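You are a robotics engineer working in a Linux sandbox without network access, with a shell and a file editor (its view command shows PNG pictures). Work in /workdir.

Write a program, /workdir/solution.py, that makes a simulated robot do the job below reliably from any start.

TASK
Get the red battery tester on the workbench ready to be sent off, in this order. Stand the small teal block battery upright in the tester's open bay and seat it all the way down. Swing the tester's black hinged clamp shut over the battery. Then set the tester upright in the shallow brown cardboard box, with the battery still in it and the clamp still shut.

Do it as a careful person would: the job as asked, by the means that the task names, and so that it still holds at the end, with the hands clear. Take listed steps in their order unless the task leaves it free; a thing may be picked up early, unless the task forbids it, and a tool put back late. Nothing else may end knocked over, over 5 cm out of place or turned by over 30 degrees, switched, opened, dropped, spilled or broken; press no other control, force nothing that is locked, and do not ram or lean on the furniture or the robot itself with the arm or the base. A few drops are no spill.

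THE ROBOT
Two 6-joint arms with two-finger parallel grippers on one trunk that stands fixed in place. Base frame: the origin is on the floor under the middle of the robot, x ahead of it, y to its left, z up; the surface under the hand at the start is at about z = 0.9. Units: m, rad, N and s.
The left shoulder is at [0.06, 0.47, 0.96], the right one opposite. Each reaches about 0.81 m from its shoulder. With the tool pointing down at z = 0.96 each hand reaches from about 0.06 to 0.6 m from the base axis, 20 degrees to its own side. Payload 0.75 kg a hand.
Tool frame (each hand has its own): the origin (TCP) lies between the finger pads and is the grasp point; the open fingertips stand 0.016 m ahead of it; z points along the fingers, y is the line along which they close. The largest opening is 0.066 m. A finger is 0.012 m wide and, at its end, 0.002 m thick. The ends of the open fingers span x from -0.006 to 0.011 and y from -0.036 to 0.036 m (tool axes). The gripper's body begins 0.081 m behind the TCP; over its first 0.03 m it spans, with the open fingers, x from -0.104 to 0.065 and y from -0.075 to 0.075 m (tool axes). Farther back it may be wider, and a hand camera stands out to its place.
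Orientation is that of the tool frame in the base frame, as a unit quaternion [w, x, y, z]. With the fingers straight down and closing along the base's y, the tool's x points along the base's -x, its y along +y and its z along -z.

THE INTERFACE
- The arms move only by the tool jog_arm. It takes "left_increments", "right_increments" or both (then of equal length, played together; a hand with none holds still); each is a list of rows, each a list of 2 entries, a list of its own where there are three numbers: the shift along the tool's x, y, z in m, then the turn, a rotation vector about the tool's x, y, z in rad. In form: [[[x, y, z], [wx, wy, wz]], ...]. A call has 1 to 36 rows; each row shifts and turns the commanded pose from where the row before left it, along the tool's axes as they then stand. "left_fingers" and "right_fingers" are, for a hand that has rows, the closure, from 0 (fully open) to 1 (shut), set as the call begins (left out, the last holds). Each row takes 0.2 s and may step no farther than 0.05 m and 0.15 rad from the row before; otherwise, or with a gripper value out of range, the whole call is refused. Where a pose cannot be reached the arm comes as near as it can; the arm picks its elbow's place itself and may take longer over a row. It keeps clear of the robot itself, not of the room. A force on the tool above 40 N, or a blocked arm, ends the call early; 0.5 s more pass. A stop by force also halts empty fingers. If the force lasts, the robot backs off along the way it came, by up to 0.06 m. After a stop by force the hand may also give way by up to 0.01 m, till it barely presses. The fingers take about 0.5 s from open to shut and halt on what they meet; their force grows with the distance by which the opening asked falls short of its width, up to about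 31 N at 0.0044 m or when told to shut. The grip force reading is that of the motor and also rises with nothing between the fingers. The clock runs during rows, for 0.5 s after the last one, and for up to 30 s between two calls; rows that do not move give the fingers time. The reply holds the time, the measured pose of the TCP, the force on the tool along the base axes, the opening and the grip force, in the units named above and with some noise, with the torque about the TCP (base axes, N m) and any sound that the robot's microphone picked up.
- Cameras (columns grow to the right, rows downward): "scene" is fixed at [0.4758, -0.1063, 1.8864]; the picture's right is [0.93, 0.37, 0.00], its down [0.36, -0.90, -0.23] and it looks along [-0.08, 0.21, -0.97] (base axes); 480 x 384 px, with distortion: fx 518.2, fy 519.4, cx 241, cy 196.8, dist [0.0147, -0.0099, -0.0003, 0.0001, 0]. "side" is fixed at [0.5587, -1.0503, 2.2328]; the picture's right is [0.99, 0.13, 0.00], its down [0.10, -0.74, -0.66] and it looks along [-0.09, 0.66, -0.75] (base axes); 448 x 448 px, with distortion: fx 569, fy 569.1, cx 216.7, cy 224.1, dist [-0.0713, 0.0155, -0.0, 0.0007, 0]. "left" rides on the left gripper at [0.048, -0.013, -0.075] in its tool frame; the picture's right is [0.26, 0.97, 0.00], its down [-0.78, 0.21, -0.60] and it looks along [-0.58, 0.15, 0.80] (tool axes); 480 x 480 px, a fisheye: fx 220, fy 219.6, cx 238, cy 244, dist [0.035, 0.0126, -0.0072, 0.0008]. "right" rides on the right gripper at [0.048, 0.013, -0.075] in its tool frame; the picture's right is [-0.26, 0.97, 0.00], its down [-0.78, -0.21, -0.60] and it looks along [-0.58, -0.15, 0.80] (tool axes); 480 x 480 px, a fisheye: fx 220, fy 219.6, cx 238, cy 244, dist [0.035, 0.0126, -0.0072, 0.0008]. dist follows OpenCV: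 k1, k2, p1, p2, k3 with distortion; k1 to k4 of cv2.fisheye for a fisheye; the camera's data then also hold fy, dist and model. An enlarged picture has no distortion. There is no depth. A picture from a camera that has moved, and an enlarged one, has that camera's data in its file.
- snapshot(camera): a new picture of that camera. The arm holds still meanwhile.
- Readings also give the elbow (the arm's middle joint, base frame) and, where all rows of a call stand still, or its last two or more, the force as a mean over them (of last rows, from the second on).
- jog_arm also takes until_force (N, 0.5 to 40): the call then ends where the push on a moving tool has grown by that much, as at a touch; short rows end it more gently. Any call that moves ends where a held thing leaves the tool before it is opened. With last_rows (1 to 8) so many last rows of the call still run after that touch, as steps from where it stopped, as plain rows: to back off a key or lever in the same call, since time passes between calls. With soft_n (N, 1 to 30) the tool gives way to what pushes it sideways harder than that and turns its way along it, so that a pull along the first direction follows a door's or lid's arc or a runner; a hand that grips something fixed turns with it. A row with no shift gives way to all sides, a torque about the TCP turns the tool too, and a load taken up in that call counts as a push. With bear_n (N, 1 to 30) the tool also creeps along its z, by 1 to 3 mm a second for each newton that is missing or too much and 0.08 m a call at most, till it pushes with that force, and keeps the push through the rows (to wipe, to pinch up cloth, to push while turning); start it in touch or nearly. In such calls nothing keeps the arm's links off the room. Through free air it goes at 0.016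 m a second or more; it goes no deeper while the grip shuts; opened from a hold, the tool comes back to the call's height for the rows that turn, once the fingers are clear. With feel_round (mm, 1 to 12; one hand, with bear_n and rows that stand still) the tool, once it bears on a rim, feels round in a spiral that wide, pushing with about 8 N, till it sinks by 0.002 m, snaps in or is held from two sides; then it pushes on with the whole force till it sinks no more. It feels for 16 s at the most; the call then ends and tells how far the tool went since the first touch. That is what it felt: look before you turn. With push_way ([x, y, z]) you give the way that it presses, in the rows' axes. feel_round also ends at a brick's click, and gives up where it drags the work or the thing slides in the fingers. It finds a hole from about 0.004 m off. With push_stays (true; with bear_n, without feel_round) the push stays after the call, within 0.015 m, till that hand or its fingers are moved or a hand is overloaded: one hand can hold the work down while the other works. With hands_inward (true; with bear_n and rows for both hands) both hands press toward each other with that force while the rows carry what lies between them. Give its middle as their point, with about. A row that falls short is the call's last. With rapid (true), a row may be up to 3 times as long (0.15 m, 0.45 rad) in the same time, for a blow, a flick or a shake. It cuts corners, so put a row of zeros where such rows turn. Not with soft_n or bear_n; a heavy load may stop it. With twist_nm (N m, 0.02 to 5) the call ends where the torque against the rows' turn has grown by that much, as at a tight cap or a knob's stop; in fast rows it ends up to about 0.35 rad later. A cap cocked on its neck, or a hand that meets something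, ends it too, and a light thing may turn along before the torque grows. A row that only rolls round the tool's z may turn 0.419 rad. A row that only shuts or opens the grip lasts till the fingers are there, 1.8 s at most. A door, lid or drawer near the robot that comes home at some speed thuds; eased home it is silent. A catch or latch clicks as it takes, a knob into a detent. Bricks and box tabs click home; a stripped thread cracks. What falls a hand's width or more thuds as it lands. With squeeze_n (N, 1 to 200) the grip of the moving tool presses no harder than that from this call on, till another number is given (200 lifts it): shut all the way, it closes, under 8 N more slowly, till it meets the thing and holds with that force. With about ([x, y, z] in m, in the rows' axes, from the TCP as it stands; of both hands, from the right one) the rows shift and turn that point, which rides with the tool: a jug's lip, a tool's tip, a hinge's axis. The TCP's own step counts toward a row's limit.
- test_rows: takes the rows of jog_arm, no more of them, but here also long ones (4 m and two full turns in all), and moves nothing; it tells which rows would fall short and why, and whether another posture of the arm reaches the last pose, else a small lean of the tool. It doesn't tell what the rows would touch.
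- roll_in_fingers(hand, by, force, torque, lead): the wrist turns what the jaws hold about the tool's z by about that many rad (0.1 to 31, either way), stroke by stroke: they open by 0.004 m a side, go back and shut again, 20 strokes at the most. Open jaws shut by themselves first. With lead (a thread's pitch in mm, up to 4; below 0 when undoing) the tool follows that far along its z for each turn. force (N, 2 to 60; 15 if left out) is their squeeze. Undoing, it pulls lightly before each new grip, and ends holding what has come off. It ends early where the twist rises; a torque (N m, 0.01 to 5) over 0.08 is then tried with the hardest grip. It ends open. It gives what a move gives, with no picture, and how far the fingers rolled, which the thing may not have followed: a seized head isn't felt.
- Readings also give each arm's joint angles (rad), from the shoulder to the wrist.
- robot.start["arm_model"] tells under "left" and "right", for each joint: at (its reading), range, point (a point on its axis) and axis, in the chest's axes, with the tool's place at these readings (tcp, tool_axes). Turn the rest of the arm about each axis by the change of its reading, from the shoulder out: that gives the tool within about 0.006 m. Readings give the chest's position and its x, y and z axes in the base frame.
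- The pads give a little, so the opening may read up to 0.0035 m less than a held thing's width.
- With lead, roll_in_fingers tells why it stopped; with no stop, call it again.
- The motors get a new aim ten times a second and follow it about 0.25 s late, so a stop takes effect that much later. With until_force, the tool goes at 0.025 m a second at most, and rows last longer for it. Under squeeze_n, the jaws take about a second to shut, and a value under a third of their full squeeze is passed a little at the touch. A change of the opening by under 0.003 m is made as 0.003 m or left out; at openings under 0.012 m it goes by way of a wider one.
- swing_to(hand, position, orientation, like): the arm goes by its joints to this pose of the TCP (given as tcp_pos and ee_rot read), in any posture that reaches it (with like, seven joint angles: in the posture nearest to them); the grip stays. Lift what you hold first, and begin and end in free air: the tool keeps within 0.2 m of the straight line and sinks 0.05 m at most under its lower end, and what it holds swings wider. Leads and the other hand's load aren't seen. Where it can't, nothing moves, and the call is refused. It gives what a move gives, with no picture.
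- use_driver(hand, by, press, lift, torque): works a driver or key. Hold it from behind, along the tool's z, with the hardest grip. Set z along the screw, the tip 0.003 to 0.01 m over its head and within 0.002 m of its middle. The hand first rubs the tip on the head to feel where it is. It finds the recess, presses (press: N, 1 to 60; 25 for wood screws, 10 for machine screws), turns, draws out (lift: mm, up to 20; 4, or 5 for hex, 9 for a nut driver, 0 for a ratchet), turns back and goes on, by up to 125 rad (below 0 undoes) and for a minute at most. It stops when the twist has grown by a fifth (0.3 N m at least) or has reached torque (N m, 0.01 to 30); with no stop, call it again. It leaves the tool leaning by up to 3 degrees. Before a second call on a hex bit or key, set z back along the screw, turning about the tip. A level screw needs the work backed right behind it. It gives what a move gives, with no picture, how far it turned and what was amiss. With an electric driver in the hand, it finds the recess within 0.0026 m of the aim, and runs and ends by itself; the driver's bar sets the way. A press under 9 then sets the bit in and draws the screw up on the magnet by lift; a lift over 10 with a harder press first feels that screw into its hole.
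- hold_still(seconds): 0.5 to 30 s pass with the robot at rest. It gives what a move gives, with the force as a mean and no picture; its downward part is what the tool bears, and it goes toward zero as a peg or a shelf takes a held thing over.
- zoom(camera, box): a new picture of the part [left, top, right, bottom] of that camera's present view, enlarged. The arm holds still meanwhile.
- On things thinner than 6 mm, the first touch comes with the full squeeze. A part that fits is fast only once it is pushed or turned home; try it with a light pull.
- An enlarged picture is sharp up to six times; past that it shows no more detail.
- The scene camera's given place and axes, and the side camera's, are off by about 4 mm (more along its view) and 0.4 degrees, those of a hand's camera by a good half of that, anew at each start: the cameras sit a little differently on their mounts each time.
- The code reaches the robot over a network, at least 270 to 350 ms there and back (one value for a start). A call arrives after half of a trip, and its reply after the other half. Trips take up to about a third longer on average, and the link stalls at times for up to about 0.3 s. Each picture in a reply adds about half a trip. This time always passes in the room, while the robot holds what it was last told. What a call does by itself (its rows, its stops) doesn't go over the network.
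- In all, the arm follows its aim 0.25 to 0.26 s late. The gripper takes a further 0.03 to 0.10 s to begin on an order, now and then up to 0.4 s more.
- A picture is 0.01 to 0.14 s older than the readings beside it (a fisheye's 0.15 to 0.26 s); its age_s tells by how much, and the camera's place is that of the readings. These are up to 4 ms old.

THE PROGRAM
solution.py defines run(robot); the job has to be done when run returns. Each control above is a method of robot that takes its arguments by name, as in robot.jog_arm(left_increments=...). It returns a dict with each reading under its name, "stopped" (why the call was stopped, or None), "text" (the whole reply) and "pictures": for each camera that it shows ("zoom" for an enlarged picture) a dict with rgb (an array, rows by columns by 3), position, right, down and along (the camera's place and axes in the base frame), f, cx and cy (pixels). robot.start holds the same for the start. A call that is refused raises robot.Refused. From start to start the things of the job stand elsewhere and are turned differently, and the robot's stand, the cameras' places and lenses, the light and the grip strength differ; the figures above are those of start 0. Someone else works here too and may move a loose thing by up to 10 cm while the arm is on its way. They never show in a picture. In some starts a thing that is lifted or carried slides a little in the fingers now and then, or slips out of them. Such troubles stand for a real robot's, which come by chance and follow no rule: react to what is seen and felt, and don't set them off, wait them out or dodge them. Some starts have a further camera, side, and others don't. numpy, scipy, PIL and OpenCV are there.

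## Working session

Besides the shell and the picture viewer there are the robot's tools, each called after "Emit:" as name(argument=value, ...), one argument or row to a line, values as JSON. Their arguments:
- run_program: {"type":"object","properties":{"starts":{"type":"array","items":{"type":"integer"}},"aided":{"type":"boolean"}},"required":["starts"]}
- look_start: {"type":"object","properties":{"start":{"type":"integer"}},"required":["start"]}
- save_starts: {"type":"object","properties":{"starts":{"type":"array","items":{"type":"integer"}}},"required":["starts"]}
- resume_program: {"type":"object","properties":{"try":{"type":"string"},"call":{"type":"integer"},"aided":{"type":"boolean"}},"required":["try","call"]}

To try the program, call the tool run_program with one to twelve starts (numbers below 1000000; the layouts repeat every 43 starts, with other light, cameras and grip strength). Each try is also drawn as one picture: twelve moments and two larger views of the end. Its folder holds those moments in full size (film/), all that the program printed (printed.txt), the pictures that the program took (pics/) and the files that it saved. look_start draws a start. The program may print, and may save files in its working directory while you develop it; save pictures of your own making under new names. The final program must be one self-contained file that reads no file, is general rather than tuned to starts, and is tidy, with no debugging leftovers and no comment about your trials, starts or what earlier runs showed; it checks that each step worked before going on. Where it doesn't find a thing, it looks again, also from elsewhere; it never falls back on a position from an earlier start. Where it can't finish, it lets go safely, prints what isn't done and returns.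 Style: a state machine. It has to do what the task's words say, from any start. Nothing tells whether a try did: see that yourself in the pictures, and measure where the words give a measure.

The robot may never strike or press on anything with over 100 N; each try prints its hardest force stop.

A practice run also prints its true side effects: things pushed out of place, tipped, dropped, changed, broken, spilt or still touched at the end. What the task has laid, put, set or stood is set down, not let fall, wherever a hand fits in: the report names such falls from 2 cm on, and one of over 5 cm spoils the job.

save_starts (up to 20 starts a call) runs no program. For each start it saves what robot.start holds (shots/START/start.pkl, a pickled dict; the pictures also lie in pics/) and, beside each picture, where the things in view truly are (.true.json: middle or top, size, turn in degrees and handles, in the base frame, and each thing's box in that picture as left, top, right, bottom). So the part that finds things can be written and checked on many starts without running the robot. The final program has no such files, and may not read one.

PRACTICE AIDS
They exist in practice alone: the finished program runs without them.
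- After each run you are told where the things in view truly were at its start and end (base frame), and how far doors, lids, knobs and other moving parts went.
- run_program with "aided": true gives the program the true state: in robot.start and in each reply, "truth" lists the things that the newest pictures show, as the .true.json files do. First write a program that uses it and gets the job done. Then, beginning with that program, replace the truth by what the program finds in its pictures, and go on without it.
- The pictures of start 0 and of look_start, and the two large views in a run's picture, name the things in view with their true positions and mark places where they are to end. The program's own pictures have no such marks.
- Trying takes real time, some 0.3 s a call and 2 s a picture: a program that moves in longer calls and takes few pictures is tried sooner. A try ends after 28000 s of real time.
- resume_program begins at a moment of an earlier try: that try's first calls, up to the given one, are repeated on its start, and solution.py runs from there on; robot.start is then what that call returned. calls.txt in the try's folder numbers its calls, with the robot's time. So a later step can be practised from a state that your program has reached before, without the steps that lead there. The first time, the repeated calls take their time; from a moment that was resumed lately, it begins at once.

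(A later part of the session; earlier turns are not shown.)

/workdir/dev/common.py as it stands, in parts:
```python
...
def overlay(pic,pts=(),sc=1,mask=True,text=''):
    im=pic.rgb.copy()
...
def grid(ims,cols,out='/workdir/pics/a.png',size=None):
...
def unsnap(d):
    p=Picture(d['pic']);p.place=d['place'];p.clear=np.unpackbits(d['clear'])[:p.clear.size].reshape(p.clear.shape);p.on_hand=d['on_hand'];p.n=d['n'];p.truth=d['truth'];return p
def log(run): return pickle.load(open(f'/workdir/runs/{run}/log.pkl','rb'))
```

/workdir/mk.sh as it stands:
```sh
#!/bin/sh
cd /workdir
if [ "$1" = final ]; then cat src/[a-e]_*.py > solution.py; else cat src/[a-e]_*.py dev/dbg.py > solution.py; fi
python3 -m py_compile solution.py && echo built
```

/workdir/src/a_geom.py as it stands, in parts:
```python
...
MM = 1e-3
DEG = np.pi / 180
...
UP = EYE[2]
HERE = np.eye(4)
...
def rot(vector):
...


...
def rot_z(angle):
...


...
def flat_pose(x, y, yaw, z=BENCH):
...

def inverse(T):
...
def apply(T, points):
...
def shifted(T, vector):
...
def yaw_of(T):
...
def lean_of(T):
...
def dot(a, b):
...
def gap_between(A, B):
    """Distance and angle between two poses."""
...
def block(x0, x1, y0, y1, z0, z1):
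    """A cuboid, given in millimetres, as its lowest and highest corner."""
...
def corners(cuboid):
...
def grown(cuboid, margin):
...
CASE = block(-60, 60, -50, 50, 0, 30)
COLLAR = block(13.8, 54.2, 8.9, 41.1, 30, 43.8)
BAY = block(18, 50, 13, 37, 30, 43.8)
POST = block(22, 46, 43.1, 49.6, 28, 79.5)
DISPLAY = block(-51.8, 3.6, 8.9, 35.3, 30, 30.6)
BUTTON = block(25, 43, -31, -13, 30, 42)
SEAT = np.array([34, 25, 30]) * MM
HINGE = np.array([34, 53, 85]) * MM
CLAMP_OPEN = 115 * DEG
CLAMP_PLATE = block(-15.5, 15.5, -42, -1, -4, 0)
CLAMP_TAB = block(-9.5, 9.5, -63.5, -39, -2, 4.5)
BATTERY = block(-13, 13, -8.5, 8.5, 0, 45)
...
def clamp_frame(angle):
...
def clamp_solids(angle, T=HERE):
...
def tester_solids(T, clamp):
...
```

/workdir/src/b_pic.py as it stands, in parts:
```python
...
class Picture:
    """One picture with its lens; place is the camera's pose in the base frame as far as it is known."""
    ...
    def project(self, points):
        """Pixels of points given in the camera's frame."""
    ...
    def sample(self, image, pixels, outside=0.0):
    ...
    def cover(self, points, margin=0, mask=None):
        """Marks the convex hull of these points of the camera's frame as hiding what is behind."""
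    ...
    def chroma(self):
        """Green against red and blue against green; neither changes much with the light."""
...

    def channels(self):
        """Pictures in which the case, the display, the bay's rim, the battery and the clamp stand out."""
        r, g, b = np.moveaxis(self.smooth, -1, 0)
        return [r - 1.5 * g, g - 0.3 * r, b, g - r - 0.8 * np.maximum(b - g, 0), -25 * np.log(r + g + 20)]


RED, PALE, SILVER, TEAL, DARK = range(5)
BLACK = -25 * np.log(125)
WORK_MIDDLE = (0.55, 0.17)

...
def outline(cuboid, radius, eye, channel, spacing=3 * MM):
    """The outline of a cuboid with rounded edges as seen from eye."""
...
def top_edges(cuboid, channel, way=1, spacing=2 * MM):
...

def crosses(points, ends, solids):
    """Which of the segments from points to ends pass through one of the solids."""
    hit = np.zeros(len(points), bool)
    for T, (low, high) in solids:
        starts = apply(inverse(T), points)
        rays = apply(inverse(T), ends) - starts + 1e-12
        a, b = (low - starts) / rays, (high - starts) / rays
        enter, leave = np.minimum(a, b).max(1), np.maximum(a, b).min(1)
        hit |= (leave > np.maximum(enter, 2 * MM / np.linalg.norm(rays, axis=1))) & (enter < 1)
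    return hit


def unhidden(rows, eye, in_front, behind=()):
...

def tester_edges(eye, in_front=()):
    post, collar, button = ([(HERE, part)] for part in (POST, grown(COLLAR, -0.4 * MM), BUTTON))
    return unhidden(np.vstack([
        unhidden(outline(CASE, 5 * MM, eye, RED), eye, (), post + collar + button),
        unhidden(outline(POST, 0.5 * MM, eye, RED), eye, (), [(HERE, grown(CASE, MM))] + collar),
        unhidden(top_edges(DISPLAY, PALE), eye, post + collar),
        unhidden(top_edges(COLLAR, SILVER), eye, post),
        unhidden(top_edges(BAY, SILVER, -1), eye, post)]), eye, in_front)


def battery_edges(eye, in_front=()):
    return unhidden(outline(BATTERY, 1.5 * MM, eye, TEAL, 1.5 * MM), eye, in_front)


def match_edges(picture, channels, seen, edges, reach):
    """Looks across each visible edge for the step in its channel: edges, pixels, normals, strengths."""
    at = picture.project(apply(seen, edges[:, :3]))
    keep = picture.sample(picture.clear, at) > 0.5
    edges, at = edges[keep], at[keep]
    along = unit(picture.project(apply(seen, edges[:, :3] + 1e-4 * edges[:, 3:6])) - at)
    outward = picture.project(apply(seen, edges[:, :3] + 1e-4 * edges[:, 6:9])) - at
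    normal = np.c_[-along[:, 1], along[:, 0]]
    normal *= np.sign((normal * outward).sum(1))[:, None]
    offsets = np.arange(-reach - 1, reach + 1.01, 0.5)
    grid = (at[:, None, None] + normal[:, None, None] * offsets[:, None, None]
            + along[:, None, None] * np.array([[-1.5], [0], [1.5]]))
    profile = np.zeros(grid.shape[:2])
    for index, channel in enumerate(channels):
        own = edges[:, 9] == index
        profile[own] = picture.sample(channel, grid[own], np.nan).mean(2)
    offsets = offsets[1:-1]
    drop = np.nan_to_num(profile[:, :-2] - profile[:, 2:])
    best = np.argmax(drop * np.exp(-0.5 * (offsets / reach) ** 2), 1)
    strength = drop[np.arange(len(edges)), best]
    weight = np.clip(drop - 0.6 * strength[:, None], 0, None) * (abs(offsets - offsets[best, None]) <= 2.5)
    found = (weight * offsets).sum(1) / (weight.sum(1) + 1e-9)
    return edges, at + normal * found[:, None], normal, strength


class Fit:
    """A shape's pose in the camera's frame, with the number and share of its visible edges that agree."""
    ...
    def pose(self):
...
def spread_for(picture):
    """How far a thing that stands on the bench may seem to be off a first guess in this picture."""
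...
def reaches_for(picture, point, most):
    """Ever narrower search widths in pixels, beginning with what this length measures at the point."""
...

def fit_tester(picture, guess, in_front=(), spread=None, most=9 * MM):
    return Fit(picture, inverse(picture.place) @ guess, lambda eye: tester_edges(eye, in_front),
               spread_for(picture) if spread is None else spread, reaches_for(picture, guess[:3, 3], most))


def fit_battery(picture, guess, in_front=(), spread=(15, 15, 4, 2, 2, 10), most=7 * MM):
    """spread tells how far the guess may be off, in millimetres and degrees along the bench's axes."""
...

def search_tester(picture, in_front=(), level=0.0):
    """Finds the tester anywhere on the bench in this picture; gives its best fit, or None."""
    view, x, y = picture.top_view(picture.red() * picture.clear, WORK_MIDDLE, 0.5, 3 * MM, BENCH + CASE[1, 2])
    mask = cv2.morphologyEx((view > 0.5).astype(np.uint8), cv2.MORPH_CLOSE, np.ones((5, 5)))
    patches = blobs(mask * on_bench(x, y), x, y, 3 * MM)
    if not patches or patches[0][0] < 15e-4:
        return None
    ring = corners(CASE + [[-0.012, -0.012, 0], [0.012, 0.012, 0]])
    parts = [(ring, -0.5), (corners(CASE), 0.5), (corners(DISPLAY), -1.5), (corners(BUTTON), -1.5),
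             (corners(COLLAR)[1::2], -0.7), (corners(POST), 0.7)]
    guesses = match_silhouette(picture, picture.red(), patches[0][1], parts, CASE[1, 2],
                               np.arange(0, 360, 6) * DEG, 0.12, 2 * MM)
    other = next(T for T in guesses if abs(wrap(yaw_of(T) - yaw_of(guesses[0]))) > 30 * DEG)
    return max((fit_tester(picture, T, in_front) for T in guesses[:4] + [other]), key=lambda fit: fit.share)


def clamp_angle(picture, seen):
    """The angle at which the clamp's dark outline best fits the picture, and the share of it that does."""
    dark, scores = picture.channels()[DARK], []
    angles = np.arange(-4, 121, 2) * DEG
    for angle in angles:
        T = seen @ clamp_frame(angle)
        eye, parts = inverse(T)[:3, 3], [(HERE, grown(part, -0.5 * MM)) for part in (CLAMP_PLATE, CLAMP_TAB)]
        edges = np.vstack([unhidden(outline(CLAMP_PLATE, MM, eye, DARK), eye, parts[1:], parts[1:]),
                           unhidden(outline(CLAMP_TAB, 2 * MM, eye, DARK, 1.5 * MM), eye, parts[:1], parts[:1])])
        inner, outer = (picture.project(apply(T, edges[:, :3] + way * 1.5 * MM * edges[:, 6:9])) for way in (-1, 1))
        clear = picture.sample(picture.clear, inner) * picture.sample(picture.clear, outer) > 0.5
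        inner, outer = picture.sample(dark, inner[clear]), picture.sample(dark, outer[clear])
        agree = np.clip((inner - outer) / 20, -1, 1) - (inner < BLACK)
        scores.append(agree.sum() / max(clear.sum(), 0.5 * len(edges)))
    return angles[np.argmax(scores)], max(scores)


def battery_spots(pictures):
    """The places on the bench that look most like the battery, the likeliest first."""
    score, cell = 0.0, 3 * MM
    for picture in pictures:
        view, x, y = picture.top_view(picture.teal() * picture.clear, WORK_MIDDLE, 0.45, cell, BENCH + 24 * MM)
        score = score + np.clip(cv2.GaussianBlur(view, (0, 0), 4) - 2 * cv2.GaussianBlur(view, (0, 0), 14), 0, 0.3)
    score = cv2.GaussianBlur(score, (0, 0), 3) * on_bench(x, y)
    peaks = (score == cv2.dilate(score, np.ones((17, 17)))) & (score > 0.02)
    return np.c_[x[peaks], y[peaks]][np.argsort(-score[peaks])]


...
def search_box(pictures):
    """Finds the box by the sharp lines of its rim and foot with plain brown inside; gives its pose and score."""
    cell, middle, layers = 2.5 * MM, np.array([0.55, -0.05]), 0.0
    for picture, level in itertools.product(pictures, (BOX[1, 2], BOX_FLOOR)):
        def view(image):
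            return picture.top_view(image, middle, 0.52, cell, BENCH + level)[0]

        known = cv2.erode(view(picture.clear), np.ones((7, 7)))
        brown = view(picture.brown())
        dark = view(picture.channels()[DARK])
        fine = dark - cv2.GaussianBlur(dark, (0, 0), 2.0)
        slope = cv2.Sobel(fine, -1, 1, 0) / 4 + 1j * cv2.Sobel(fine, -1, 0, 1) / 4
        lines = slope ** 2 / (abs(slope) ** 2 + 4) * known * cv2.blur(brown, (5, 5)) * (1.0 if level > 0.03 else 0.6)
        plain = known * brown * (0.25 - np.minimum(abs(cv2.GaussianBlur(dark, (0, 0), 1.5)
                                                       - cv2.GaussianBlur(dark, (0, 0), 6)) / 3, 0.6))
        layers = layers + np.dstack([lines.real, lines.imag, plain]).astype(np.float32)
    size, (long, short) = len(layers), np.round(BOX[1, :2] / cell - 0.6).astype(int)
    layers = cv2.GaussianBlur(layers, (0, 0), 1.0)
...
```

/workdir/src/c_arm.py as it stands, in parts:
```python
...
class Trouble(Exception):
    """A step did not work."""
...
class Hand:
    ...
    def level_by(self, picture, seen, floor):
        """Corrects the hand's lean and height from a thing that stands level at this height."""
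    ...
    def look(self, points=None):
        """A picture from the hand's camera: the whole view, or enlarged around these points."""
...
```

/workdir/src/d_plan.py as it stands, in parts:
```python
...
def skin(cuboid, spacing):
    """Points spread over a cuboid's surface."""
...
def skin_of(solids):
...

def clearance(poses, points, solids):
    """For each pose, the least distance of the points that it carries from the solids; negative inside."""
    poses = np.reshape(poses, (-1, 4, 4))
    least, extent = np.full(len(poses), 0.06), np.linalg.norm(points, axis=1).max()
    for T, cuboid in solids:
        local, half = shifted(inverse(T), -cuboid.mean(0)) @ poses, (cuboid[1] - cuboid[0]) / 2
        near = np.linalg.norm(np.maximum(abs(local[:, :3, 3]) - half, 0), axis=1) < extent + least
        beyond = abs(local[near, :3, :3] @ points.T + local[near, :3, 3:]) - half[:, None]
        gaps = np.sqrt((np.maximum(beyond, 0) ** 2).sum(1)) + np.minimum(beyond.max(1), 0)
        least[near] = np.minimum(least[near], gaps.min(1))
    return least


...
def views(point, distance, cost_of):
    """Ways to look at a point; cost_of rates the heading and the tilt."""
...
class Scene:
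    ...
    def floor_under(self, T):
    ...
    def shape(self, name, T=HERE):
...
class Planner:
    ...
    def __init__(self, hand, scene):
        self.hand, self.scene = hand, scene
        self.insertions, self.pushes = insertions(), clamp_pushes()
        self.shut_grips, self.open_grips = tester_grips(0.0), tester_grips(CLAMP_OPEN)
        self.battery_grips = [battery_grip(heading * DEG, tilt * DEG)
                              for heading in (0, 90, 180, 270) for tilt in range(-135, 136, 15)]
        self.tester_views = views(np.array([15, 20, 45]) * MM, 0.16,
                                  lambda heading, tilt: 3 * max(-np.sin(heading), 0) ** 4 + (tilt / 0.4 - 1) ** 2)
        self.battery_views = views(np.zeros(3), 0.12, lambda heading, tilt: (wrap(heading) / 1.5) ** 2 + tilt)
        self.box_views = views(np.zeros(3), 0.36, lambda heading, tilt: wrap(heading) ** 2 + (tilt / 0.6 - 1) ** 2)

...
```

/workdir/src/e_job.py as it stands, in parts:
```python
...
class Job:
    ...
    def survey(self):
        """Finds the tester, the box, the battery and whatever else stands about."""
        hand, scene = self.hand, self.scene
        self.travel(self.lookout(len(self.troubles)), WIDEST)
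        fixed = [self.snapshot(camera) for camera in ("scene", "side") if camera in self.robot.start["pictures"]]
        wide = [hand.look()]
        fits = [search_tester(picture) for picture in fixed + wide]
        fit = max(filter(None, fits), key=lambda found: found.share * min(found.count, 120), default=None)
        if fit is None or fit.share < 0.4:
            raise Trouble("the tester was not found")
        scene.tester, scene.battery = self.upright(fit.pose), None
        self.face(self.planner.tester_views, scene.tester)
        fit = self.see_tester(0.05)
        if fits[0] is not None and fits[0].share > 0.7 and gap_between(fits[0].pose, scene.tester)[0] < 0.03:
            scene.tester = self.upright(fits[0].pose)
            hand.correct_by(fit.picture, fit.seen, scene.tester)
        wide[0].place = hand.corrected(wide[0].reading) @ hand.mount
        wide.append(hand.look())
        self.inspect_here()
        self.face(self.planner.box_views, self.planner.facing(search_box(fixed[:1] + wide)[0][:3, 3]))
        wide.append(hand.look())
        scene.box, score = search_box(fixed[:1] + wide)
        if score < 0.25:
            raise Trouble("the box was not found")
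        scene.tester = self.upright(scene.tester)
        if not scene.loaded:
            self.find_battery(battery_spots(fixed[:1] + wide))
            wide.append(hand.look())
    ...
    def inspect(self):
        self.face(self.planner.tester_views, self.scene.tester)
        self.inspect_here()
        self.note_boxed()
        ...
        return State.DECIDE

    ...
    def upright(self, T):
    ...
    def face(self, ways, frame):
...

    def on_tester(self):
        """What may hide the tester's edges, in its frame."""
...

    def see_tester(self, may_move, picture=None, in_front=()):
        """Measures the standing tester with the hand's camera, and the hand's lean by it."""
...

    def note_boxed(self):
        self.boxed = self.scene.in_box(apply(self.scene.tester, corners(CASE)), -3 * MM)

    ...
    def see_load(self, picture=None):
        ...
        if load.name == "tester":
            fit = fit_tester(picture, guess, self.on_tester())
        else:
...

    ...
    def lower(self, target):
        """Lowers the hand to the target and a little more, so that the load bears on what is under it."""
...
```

View /workdir/pics/a.png

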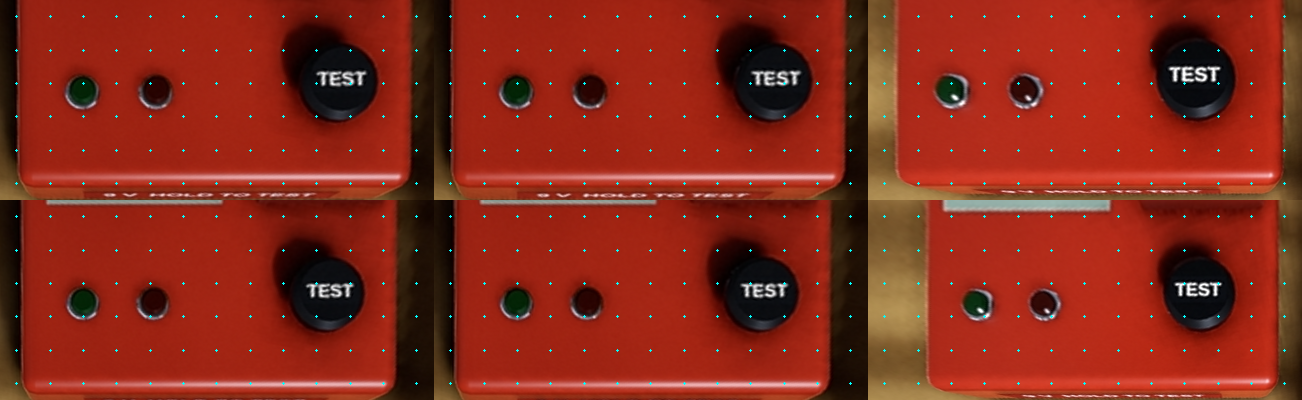

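```bash
cd /workdir && python3 - <<'E'
import re
a=open('src/a_geom.py').read()
a=a.replace("BUTTON = block(25, 43, -31, -13, 30, 42)\n","BUTTON = block(24, 44, -32, -12, 30, 41)\nLAMPS = [block(-45, -35, -27, -17, 30, 31), block(-23, -13, -27, -17, 30, 31)]\n")
open('src/a_geom.py','w').write(a)
b=open('src/b_pic.py').read()
b=b.replace('''        """Pictures in which the case, the display, the bay's rim, the battery and the clamp stand out."""
        r, g, b = np.moveaxis(self.smooth, -1, 0)
        return [r - 1.5 * g, g - 0.3 * r, b, g - r - 0.8 * np.maximum(b - g, 0), -25 * np.log(r + g + 20)]


RED, PALE, SILVER, TEAL, DARK = range(5)
BLACK = -25 * np.log(125)
''','''        """Pictures in which the case, the display, the bay's rim, the battery and the black parts stand out."""
        r, g, b = np.moveaxis(self.smooth, -1, 0)
        return [np.minimum(r - 1.5 * g, 50), g - 0.3 * r, b, g - r - 0.8 * np.maximum(b - g, 0),
                25 * np.minimum(sum(self.chroma()), 0)]


RED, PALE, SILVER, TEAL, GREY = range(5)
''')
b=b.replace('''    def channels(self):''','''    def black(self):
        green, blue = self.chroma()
        return (abs(green) < 0.3) & (blue > -0.15) & (self.smooth.max(-1) < 110)

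    def darkness(self):
        return -25 * np.log(self.smooth[..., :2].sum(-1) + 20)

    def channels(self):''')
b=b.replace("view(picture.channels()[DARK])","view(picture.darkness())")
b=b.replace('''def crosses(''','''def round_edges(cuboid, eye, channel):
    """The outline, seen from eye, of the upright cylinder that fills the cuboid."""
    middle, outward = cuboid.mean(0), rot(np.outer(np.arange(16) * np.pi / 8, UP))[:, 0]
    points = middle + outward * (cuboid[1] - middle)
    points[:, 2] = np.where(dot(eye - points, outward) > 0, *cuboid[:, 2])
    return np.c_[points, np.cross(UP, outward), outward, np.full(16, channel)]


def crosses(''')
old=b[b.index("def tester_edges("):b.index("def battery_edges(")]
b=b.replace(old,'''def clamp_edges(eye, angle):
    T = clamp_frame(angle)
    eye, rows = apply(inverse(T), eye), []
    for part, other, radius in ((CLAMP_PLATE, CLAMP_TAB, MM), (CLAMP_TAB, CLAMP_PLATE, 2 * MM)):
        rows.append(unhidden(outline(part, radius, eye, GREY), eye, [(HERE, other)], [(HERE, other)]))
    rows = np.vstack(rows)
    return np.c_[apply(T, rows[:, :3]), rows[:, 3:6] @ T[:3, :3].T, rows[:, 6:9] @ T[:3, :3].T, rows[:, 9]]


def tester_edges(eye, clamp=None, loaded=False):
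    post, collar, button = ([(HERE, part)] for part in (POST, grown(COLLAR, -0.4 * MM), BUTTON))
    edges = unhidden(np.vstack([
        unhidden(outline(CASE, 5 * MM, eye, RED), eye, (), post + collar + button),
        unhidden(outline(POST, 0.5 * MM, eye, RED), eye, (), [(HERE, grown(CASE, MM))] + collar),
        unhidden(top_edges(DISPLAY, PALE), eye, post + collar),
        unhidden(np.vstack([top_edges(COLLAR, SILVER), top_edges(BAY, SILVER, -1)]), eye, post),
        unhidden(np.vstack([round_edges(part, eye, GREY) for part in (BUTTON, *LAMPS)]), eye, post + collar)]),
        eye, [(HERE, BATTERY + SEAT)] * loaded)
    if clamp is None:
        return edges
    grey = [(HERE, part) for part in [COLLAR, DISPLAY, BUTTON] + [BATTERY + SEAT] * loaded]
    return np.vstack([unhidden(edges, eye, clamp_solids(clamp)), unhidden(clamp_edges(eye, clamp), eye, post, grey)])


''')
b=b.replace('''    offsets = offsets[1:-1]
''','''    glossy = edges[:, 9] == RED
    profile[glossy] = np.fmax.accumulate(profile[glossy, ::-1], 1)[:, ::-1]
    offsets = offsets[1:-1]
''')
b=b.replace('''def fit_tester(picture, guess, in_front=(), spread=None, most=9 * MM):
    return Fit(picture, inverse(picture.place) @ guess, lambda eye: tester_edges(eye, in_front),
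               spread_for(picture) if spread is None else spread, reaches_for(picture, guess[:3, 3], most))''','''def fit_tester(picture, guess, clamp=None, loaded=False):
    return Fit(picture, inverse(picture.place) @ guess, lambda eye: tester_edges(eye, clamp, loaded),
               spread_for(picture), reaches_for(picture, guess[:3, 3], 9 * MM))''')
b=b.replace("def search_tester(picture, in_front=(), level=0.0):","def search_tester(picture, clamp=None, loaded=False):").replace("fit_tester(picture, T, in_front) for","fit_tester(picture, T, clamp, loaded) for")
old=b[b.index("def clamp_angle("):b.index("def battery_spots(")]
b=b.replace(old,'''def silhouette(picture, seen, solids):
    """The pixels that these solids fill when their frame has this pose in the camera's."""
    mask = np.ones_like(picture.clear)
    for T, cuboid in solids:
        picture.cover(apply(seen @ T, corners(cuboid)), mask=mask)
    return mask == 0


def clamp_angle(picture, seen):
    """The angle at which the clamp covers the most black, and the share of it that is black then."""
    black, angles = picture.black(), np.arange(0, 117, 1.5) * DEG
    weight = picture.clear * ~silhouette(picture, seen, [(HERE, BUTTON)])
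    shapes = [silhouette(picture, seen, clamp_solids(angle)) for angle in angles]
    best = np.argmax([((black[shape] - 0.5) * weight[shape]).sum() for shape in shapes])
    return angles[best], (black * weight)[shapes[best]].sum() / max(shapes[best].sum(), 1)


''')
open('src/b_pic.py','w').write(b)
E
cd dev && cat > t5.py <<'E'
from common import *
# refit all logged hand pictures of the standing tester; raw lean error in the bearing frame
ims=[]
for run in sys.argv[1].split(','):
  done=set()
  for name,l in log(run):
    if name not in('fit_tester','search_tester') or l['seen'] is None or l['p']['n'] in done or not l['p']['on_hand']:continue
    p=unsnap(l['p']);t=p.truth;tt=t['battery tester'];done.add(p.n)
    if tt['tilt']>.5 or tt['centre'][2]>.9445:continue
    cl=t['battery tester contact clamp']['now']*DEG;loaded=bool(np.hypot(*(np.array(t['block battery']['centre'])-t['battery tester bay_top']['top'])[:2])<.004 and t['block battery']['centre'][2]<.96)
    raw=Picture(p.data).place;p.place=raw
    g=raw@l['seen'];g=flat_pose(g[0,3],g[1,3],yaw_of(g),g[2,3])
    if l['share']<.6:continue
    o=f"{p.n:3d} cl{cl/DEG:3.0f} L{int(loaded)}"
    B=rot_z(-np.arctan2(raw[1,3]-.47,raw[0,3]-.06))
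    def sk(T):return np.round(B@np.cross(T[:3,2],UP)/DEG,1)[:2]
    o+=f" old{sk(raw@l['seen'])}"
    for c in(None,cl):
        f=fit_tester(p,g,c,loaded);f=fit_tester(p,flat_pose(*f.pose[:2,3],yaw_of(f.pose),f.pose[2,3]),c,loaded);a=clamp_angle(p,f.seen)
        o+=f" | {f.share:.2f} {f.count} {sk(f.pose)} z{f.pose[2,3]*1e3-900:.1f} d{f.doubt[3:5].max()/DEG:.2f} cl{a[0]/DEG:.0f} {a[1]:.2f}"
    print(o)
    if str(p.n) in sys.argv[2:]:ims.append(overlay(p,[apply(f.seen,tester_edges(inverse(f.seen)[:3,3],cl,loaded)[:,:3])],1,text=str(p.n)))
if ims:grid(ims,3)
E
python3 t5.py 012_start3 8 49 100 | head -32
```

```text
Traceback (most recent call last):
  File "/workdir/dev/t5.py", line 11, in <module>
    raw=Picture(p.data).place;p.place=raw
                ^^^^^^
AttributeError: 'Picture' object has no attribute 'data'
```

View /workdir/pics/a.png

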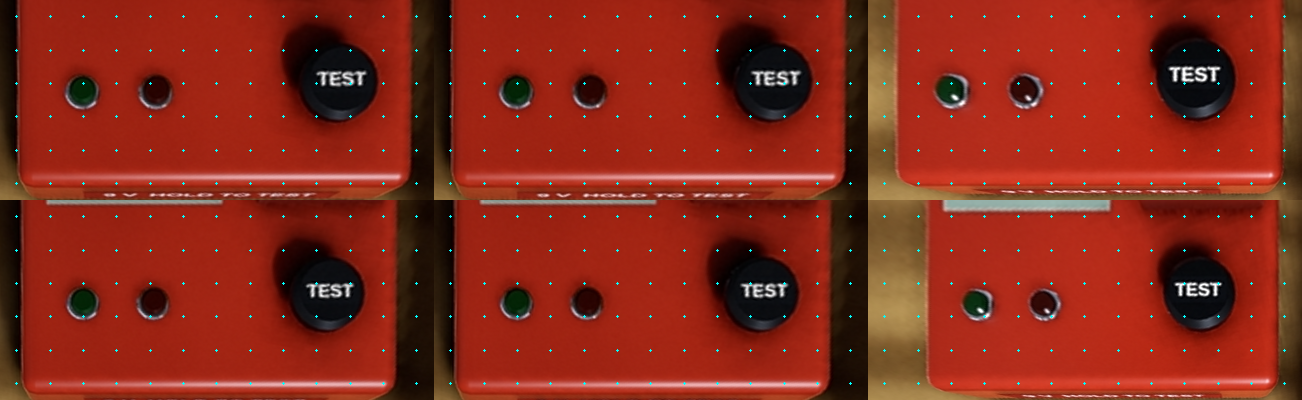

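```bash
cd /workdir/dev && sed -i "s/p.n=d\['n'\];/p.n=d['n'];p.data=d['pic'];/" common.py && python3 t5.py 012_start3 8 49 100 | head -32
```

```text
  4 cl115 L0 old[-1.7  1.6] | 0.92 391 [-0.9  1.8] z6.4 d1.28 cl106 0.46 | 0.89 434 [-0.8  1.5] z6.6 d1.27 cl114 0.47
  6 cl115 L0 old[-0.3  0.8] | 0.91 386 [-0.5  1.5] z2.5 d0.39 cl115 0.79 | 0.90 394 [-0.5  1.5] z2.5 d0.38 cl115 0.81
  8 cl115 L0 old[-0.3  0.8] | 0.89 374 [-0.6  1.7] z2.6 d0.51 cl115 0.65 | 0.87 420 [-1.  1.] z2.5 d0.44 cl112 0.66
 26 cl115 L0 old[-0.1  1. ] | 0.95 210 [-0.1  0.7] z1.2 d0.68 cl36 0.48 | 0.90 217 [-0.3  0.5] z1.1 d0.56 cl36 0.50
 28 cl115 L0 old[-0.3  0.7] | 0.95 292 [-0.3  0.9] z1.0 d0.43 cl111 0.43 | 0.91 301 [-0.3  0.8] z0.9 d0.41 cl110 0.42
 32 cl115 L0 old[-0.4  0.7] | 0.96 291 [-0.4  0.8] z0.7 d0.39 cl34 0.44 | 0.93 298 [-0.4  0.8] z0.8 d0.36 cl34 0.45
 34 cl115 L0 old[-0.3  0.6] | 0.95 288 [-0.3  0.8] z0.7 d0.39 cl34 0.42 | 0.93 296 [-0.3  0.7] z0.7 d0.37 cl34 0.42
 40 cl115 L1 old[-0.4  1. ] | 0.90 326 [-0.4  2.6] z3.4 d0.55 cl110 0.64 | 0.90 380 [-1.2  1.5] z3.3 d0.47 cl114 0.65
 42 cl115 L1 old[0.2 2.8] | 0.85 172 [0.6 3.1] z-4.7 d0.47 cl111 0.67 | 0.71 181 [0.5 3.5] z-4.4 d0.46 cl111 0.68
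 49 cl  1 L1 old[ 2.8 10.6] | 0.82 302 [0.3 1.9] z3.1 d0.68 cl4 0.86 | 0.86 336 [0.2 2.3] z3.3 d0.50 cl4 0.85
 53 cl  1 L1 old[-0.5  5. ] | 0.89 326 [-0.5  3.9] z5.7 d1.37 cl6 0.65 | 0.89 335 [-1.1  3.4] z5.5 d1.30 cl3 0.63
 57 cl  1 L1 old[0.2 1.8] | 0.83 313 [0.6 1.9] z2.2 d0.47 cl3 0.88 | 0.82 335 [0.5 2. ] z2.4 d0.42 cl3 0.88
 61 cl  1 L1 old[-0.2  0.7] | 0.89 313 [-0.3  0.6] z0.5 d0.42 cl2 0.83 | 0.95 344 [-0.2  0.4] z0.4 d0.38 cl2 0.83
 63 cl  1 L1 old[-0.2  0.6] | 0.83 255 [-0.4  0.5] z0.1 d0.39 cl2 0.85 | 0.90 302 [-0.1  0.7] z0.2 d0.33 cl2 0.85
 69 cl  1 L1 old[-0.2  0.8] | 0.85 207 [-0.3  0.7] z0.7 d0.40 cl2 0.83 | 0.88 214 [-0.3  0.7] z0.7 d0.40 cl2 0.84
 86 cl  1 L1 old[-1.9  5.5] | 0.79 287 [-0.8  1.9] z7.5 d0.43 cl6 0.84 | 0.89 307 [-0.7  2. ] z7.4 d0.40 cl6 0.85
 90 cl  1 L1 old[-1.6  2.7] | 0.84 198 [-1.  3.] z4.6 d1.55 cl0 0.08 | 0.85 199 [-1.2  3.1] z4.5 d1.52 cl0 0.07
 94 cl  1 L1 old[-5.8  3.4] | 0.50 182 [-1.3  5.1] z0.7 d0.47 cl10 0.85 | 0.89 302 [-1.   1.7] z7.5 d0.34 cl6 0.84
100 cl  1 L1 old[-6.6  1.2] | 0.60 219 [-0.5  3.6] z3.3 d0.38 cl9 0.86 | 0.87 290 [-0.7  1.7] z6.6 d0.27 cl6 0.85
102 cl  1 L1 old[-6.3  1.4] | 0.66 238 [-0.4  3.5] z3.8 d0.41 cl10 0.85 | 0.79 265 [-0.4  2.4] z5.7 d0.35 cl6 0.83
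106 cl  1 L1 old[0.7 2.3] | 0.90 332 [0.7 1.6] z10.2 d0.98 cl0 0.69 | 0.90 348 [-0.2  2.4] z9.0 d1.00 cl0 0.71
110 cl  1 L1 old[-4.  3.] | 0.65 237 [-0.5  3.9] z3.3 d0.42 cl10 0.86 | 0.79 267 [-0.5  2.3] z6.0 d0.32 cl6 0.84
114 cl  1 L1 old[-2.5 -1.1] | 0.62 163 [-0.8 -0.6] z51.6 d1.53 cl0 0.21 | 0.68 167 [-0.1 -0.1] z52.6 d1.39 cl0 0.24
116 cl  1 L1 old[-4.4  3.2] | 0.76 275 [-1.   1.5] z7.2 d0.36 cl6 0.85 | 0.88 299 [-0.8  1.7] z7.1 d0.32 cl4 0.84
118 cl  1 L1 old[-4.5  3.3] | 0.56 204 [-0.6  4.5] z2.6 d0.45 cl10 0.86 | 0.89 301 [-0.8  1.8] z7.1 d0.33 cl7 0.84
124 cl  1 L1 old[-4.8  2.7] | 0.57 207 [-0.8  3.9] z3.0 d0.40 cl10 0.87 | 0.89 301 [-0.8  1.6] z7.0 d0.30 cl4 0.84
126 cl  1 L1 old[-4.4  3. ] | 0.62 223 [-0.5  4. ] z3.2 d0.44 cl10 0.86 | 0.86 289 [-0.7  1.9] z6.8 d0.33 cl6 0.84
130 cl  1 L1 old[0.6 1.9] | 0.89 327 [0.7 1.5] z9.8 d0.93 cl0 0.71 | 0.88 342 [-0.1  2.1] z9.1 d0.95 cl0 0.75
134 cl  1 L1 old[-0.7  3.8] | 0.66 239 [-0.4  3.7] z3.6 d0.43 cl10 0.85 | 0.80 267 [-0.4  2.5] z5.4 d0.35 cl7 0.84
```

View /workdir/pics/a.png

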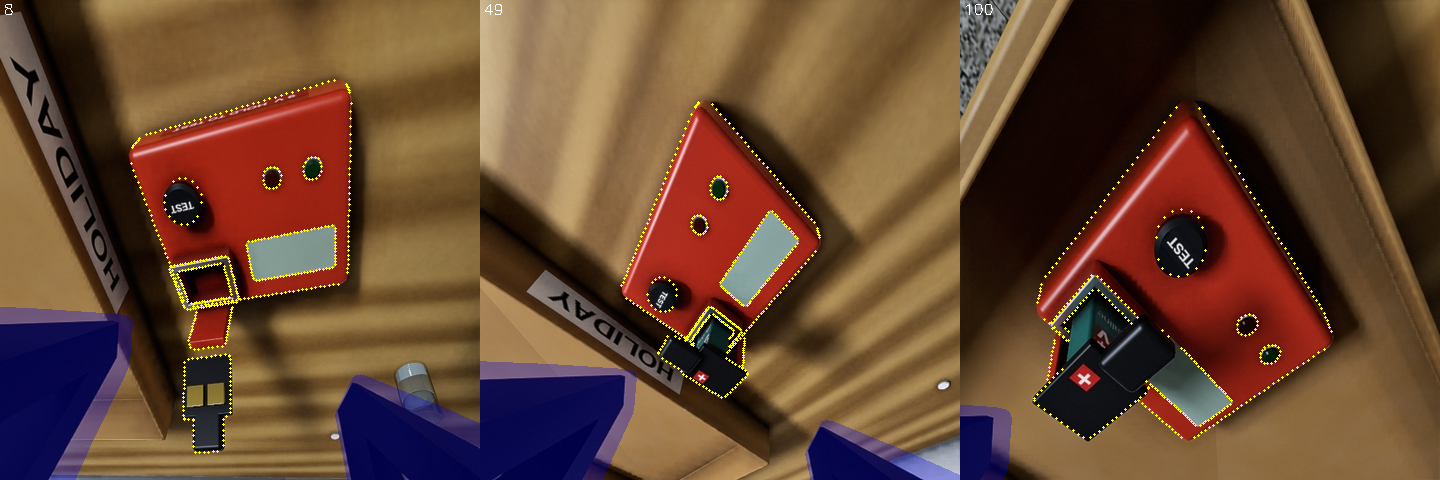

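```bash
cd /workdir && python3 - <<'E'
e=open('src/e_job.py').read()
old=e[e.index("    def on_tester(self):"):e.index("    def note_boxed(self):")]
e=e.replace(old,'''    def see_tester(self, may_move, picture=None, clamp_known=True):
        """Measures the standing tester with the hand's camera, and the hand's lean by it."""
        scene = self.scene
        picture = picture or self.hand.look(skin_of(scene.shape("tester", scene.tester)))
        state = (scene.clamp if clamp_known else None, scene.loaded)
        fit = fit_tester(picture, scene.tester, *state)
        if fit.share < 0.75:
            fit = max(filter(None, (fit, search_tester(picture, *state))), key=lambda found: found.share)
        if not clamp_known and fit.count:
            fit = self.see_clamp(fit)
        if fit.share < 0.6 or fit.count < 50 or lean_of(fit.pose) > 10 * DEG:
            raise Trouble("the tester is not seen standing where it was")
        distance, angle = gap_between(self.upright(fit.pose), scene.tester)
        self.hand.level_by(picture, fit.seen, scene.floor_under(fit.pose))
        scene.tester = self.upright(fit.pose)
        if distance > may_move or angle > may_move / 0.1:
            raise Trouble("the tester has moved")
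        return fit

    def see_clamp(self, fit):
        """Measures the clamp's angle, and the tester better with the clamp's help."""
        scene = self.scene
        for _ in range(2):
            angle, black = clamp_angle(fit.picture, fit.seen)
            rest = 0.0 if angle < 15 * DEG else CLAMP_OPEN if angle > 100 * DEG else angle
            fit = fit_tester(fit.picture, fit.pose, rest, scene.loaded)
        if black < 0.45:
            raise Trouble("the clamp is not seen well")
        scene.clamp = rest if abs(angle - rest) < 10 * DEG else angle
        return fit

    def face_tester(self):
        self.face(self.planner.shut_views if self.scene.shut else self.planner.open_views, self.scene.tester)

    def inspect_here(self):
        """Measures the clamp's angle and whether the battery stands on the floor of the bay."""
        scene = self.scene
        sweep = [apply(clamp_frame(angle), corners(CLAMP_TAB)) for angle in (0, 1, CLAMP_OPEN)]
        picture = self.hand.look(apply(scene.tester, np.vstack([corners(CASE)] + sweep)))
        fit = self.see_tester(0.06, picture, clamp_known=False)
        points = battery_showing(inverse(fit.seen)[:3, 3], scene.clamp)
        if len(points) > 15:
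            teal = picture.sample(picture.teal().astype(float), picture.project(apply(fit.seen, points)))
            scene.loaded = bool(teal.mean() > 0.15)
        if scene.loaded and not scene.shut:
            seat = shifted(HERE, SEAT)
            in_front = [(inverse(seat) @ T, part) for T, part in tester_solids(HERE, scene.clamp)]
            battery = fit_battery(picture, scene.tester @ seat, in_front, (3, 3, 8, 5, 5, 8))
            standing = inverse(scene.tester @ seat) @ battery.pose
            if battery.share < 0.5 or standing[2, 3] > 4 * MM or lean_of(standing) > 10 * DEG:
                raise Trouble("the battery is not seated")
        return fit

''')
e=e.replace('''        self.face(self.planner.tester_views, scene.tester)
        fit = self.see_tester(0.05)
''','''        self.face_tester()
        fit = self.inspect_here()
''').replace('''        wide.append(hand.look())
        self.inspect_here()
''','''        wide.append(hand.look())
''').replace("self.face(self.planner.tester_views, self.scene.tester)","self.face_tester()")
e=e.replace("fit_tester(picture, guess, self.on_tester())","fit_tester(picture, guess, self.scene.clamp, self.scene.loaded)")
e=e.replace("fits = [search_tester(picture) for picture in fixed + wide]","fits = [search_tester(picture, scene.clamp, scene.loaded) for picture in fixed + wide]")
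open('src/e_job.py','w').write(e)
d=open('src/d_plan.py').read()
old=d[d.index("        self.tester_views = "):d.index("        self.battery_views =")]
d=d.replace(old,'''        self.open_views = views(np.array([15, 20, 45]) * MM, 0.16,
                                lambda heading, tilt: 3 * max(-np.sin(heading), 0) ** 4 + (tilt / 0.4 - 1) ** 2)
        self.shut_views = views(np.array([15, 10, 45]) * MM, 0.16,
                                lambda heading, tilt: 3 * np.sin(heading - 0.0) ** 2 + (tilt / 0.3 - 2) ** 2)
'''.replace("heading - 0.0","heading"))
d=d.replace('''def clearance(''','''def battery_showing(eye, clamp):
    """The points of a seated battery that show from this place in the tester's frame."""
    solids = tester_solids(HERE, clamp) + [(HERE, grown(BATTERY, -0.3 * MM) + SEAT)]
    return unhidden(skin(BATTERY, 3 * MM) + SEAT, eye, solids)


def clearance(''')
open('src/d_plan.py','w').write(d)
E
cat > dev/sum.py <<'E'
import sys,glob,re
for d in sorted(glob.glob(f'/workdir/runs/{sys.argv[1]}_start*')):
    o=[];t=open(d+'/dbg.txt').read()
    for l in t.split('\n'):
        if l.startswith('=='):o.append(l.split()[1].lower().replace('_battery','B').replace('_tester','T'))
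        elif l.startswith('!!!'):o.append('<<'+l[4:]+'>>')
        elif l.startswith((' choose',' take')):o.append(l.split()[-1])
        elif l.startswith(('Traceback',)):o.append('CRASH '+t.strip().split('\n')[-1])
    o=[x for x in o if x not in('decide','clear_right_arm','let_go')]
    print(d.split('/')[-1],' '.join(x for i,x in enumerate(o) if not i or x!=o[i-1])[:int(sys.argv[2]) if sys.argv[2:] else 500])
E
./mk.sh
```

```text
built
```

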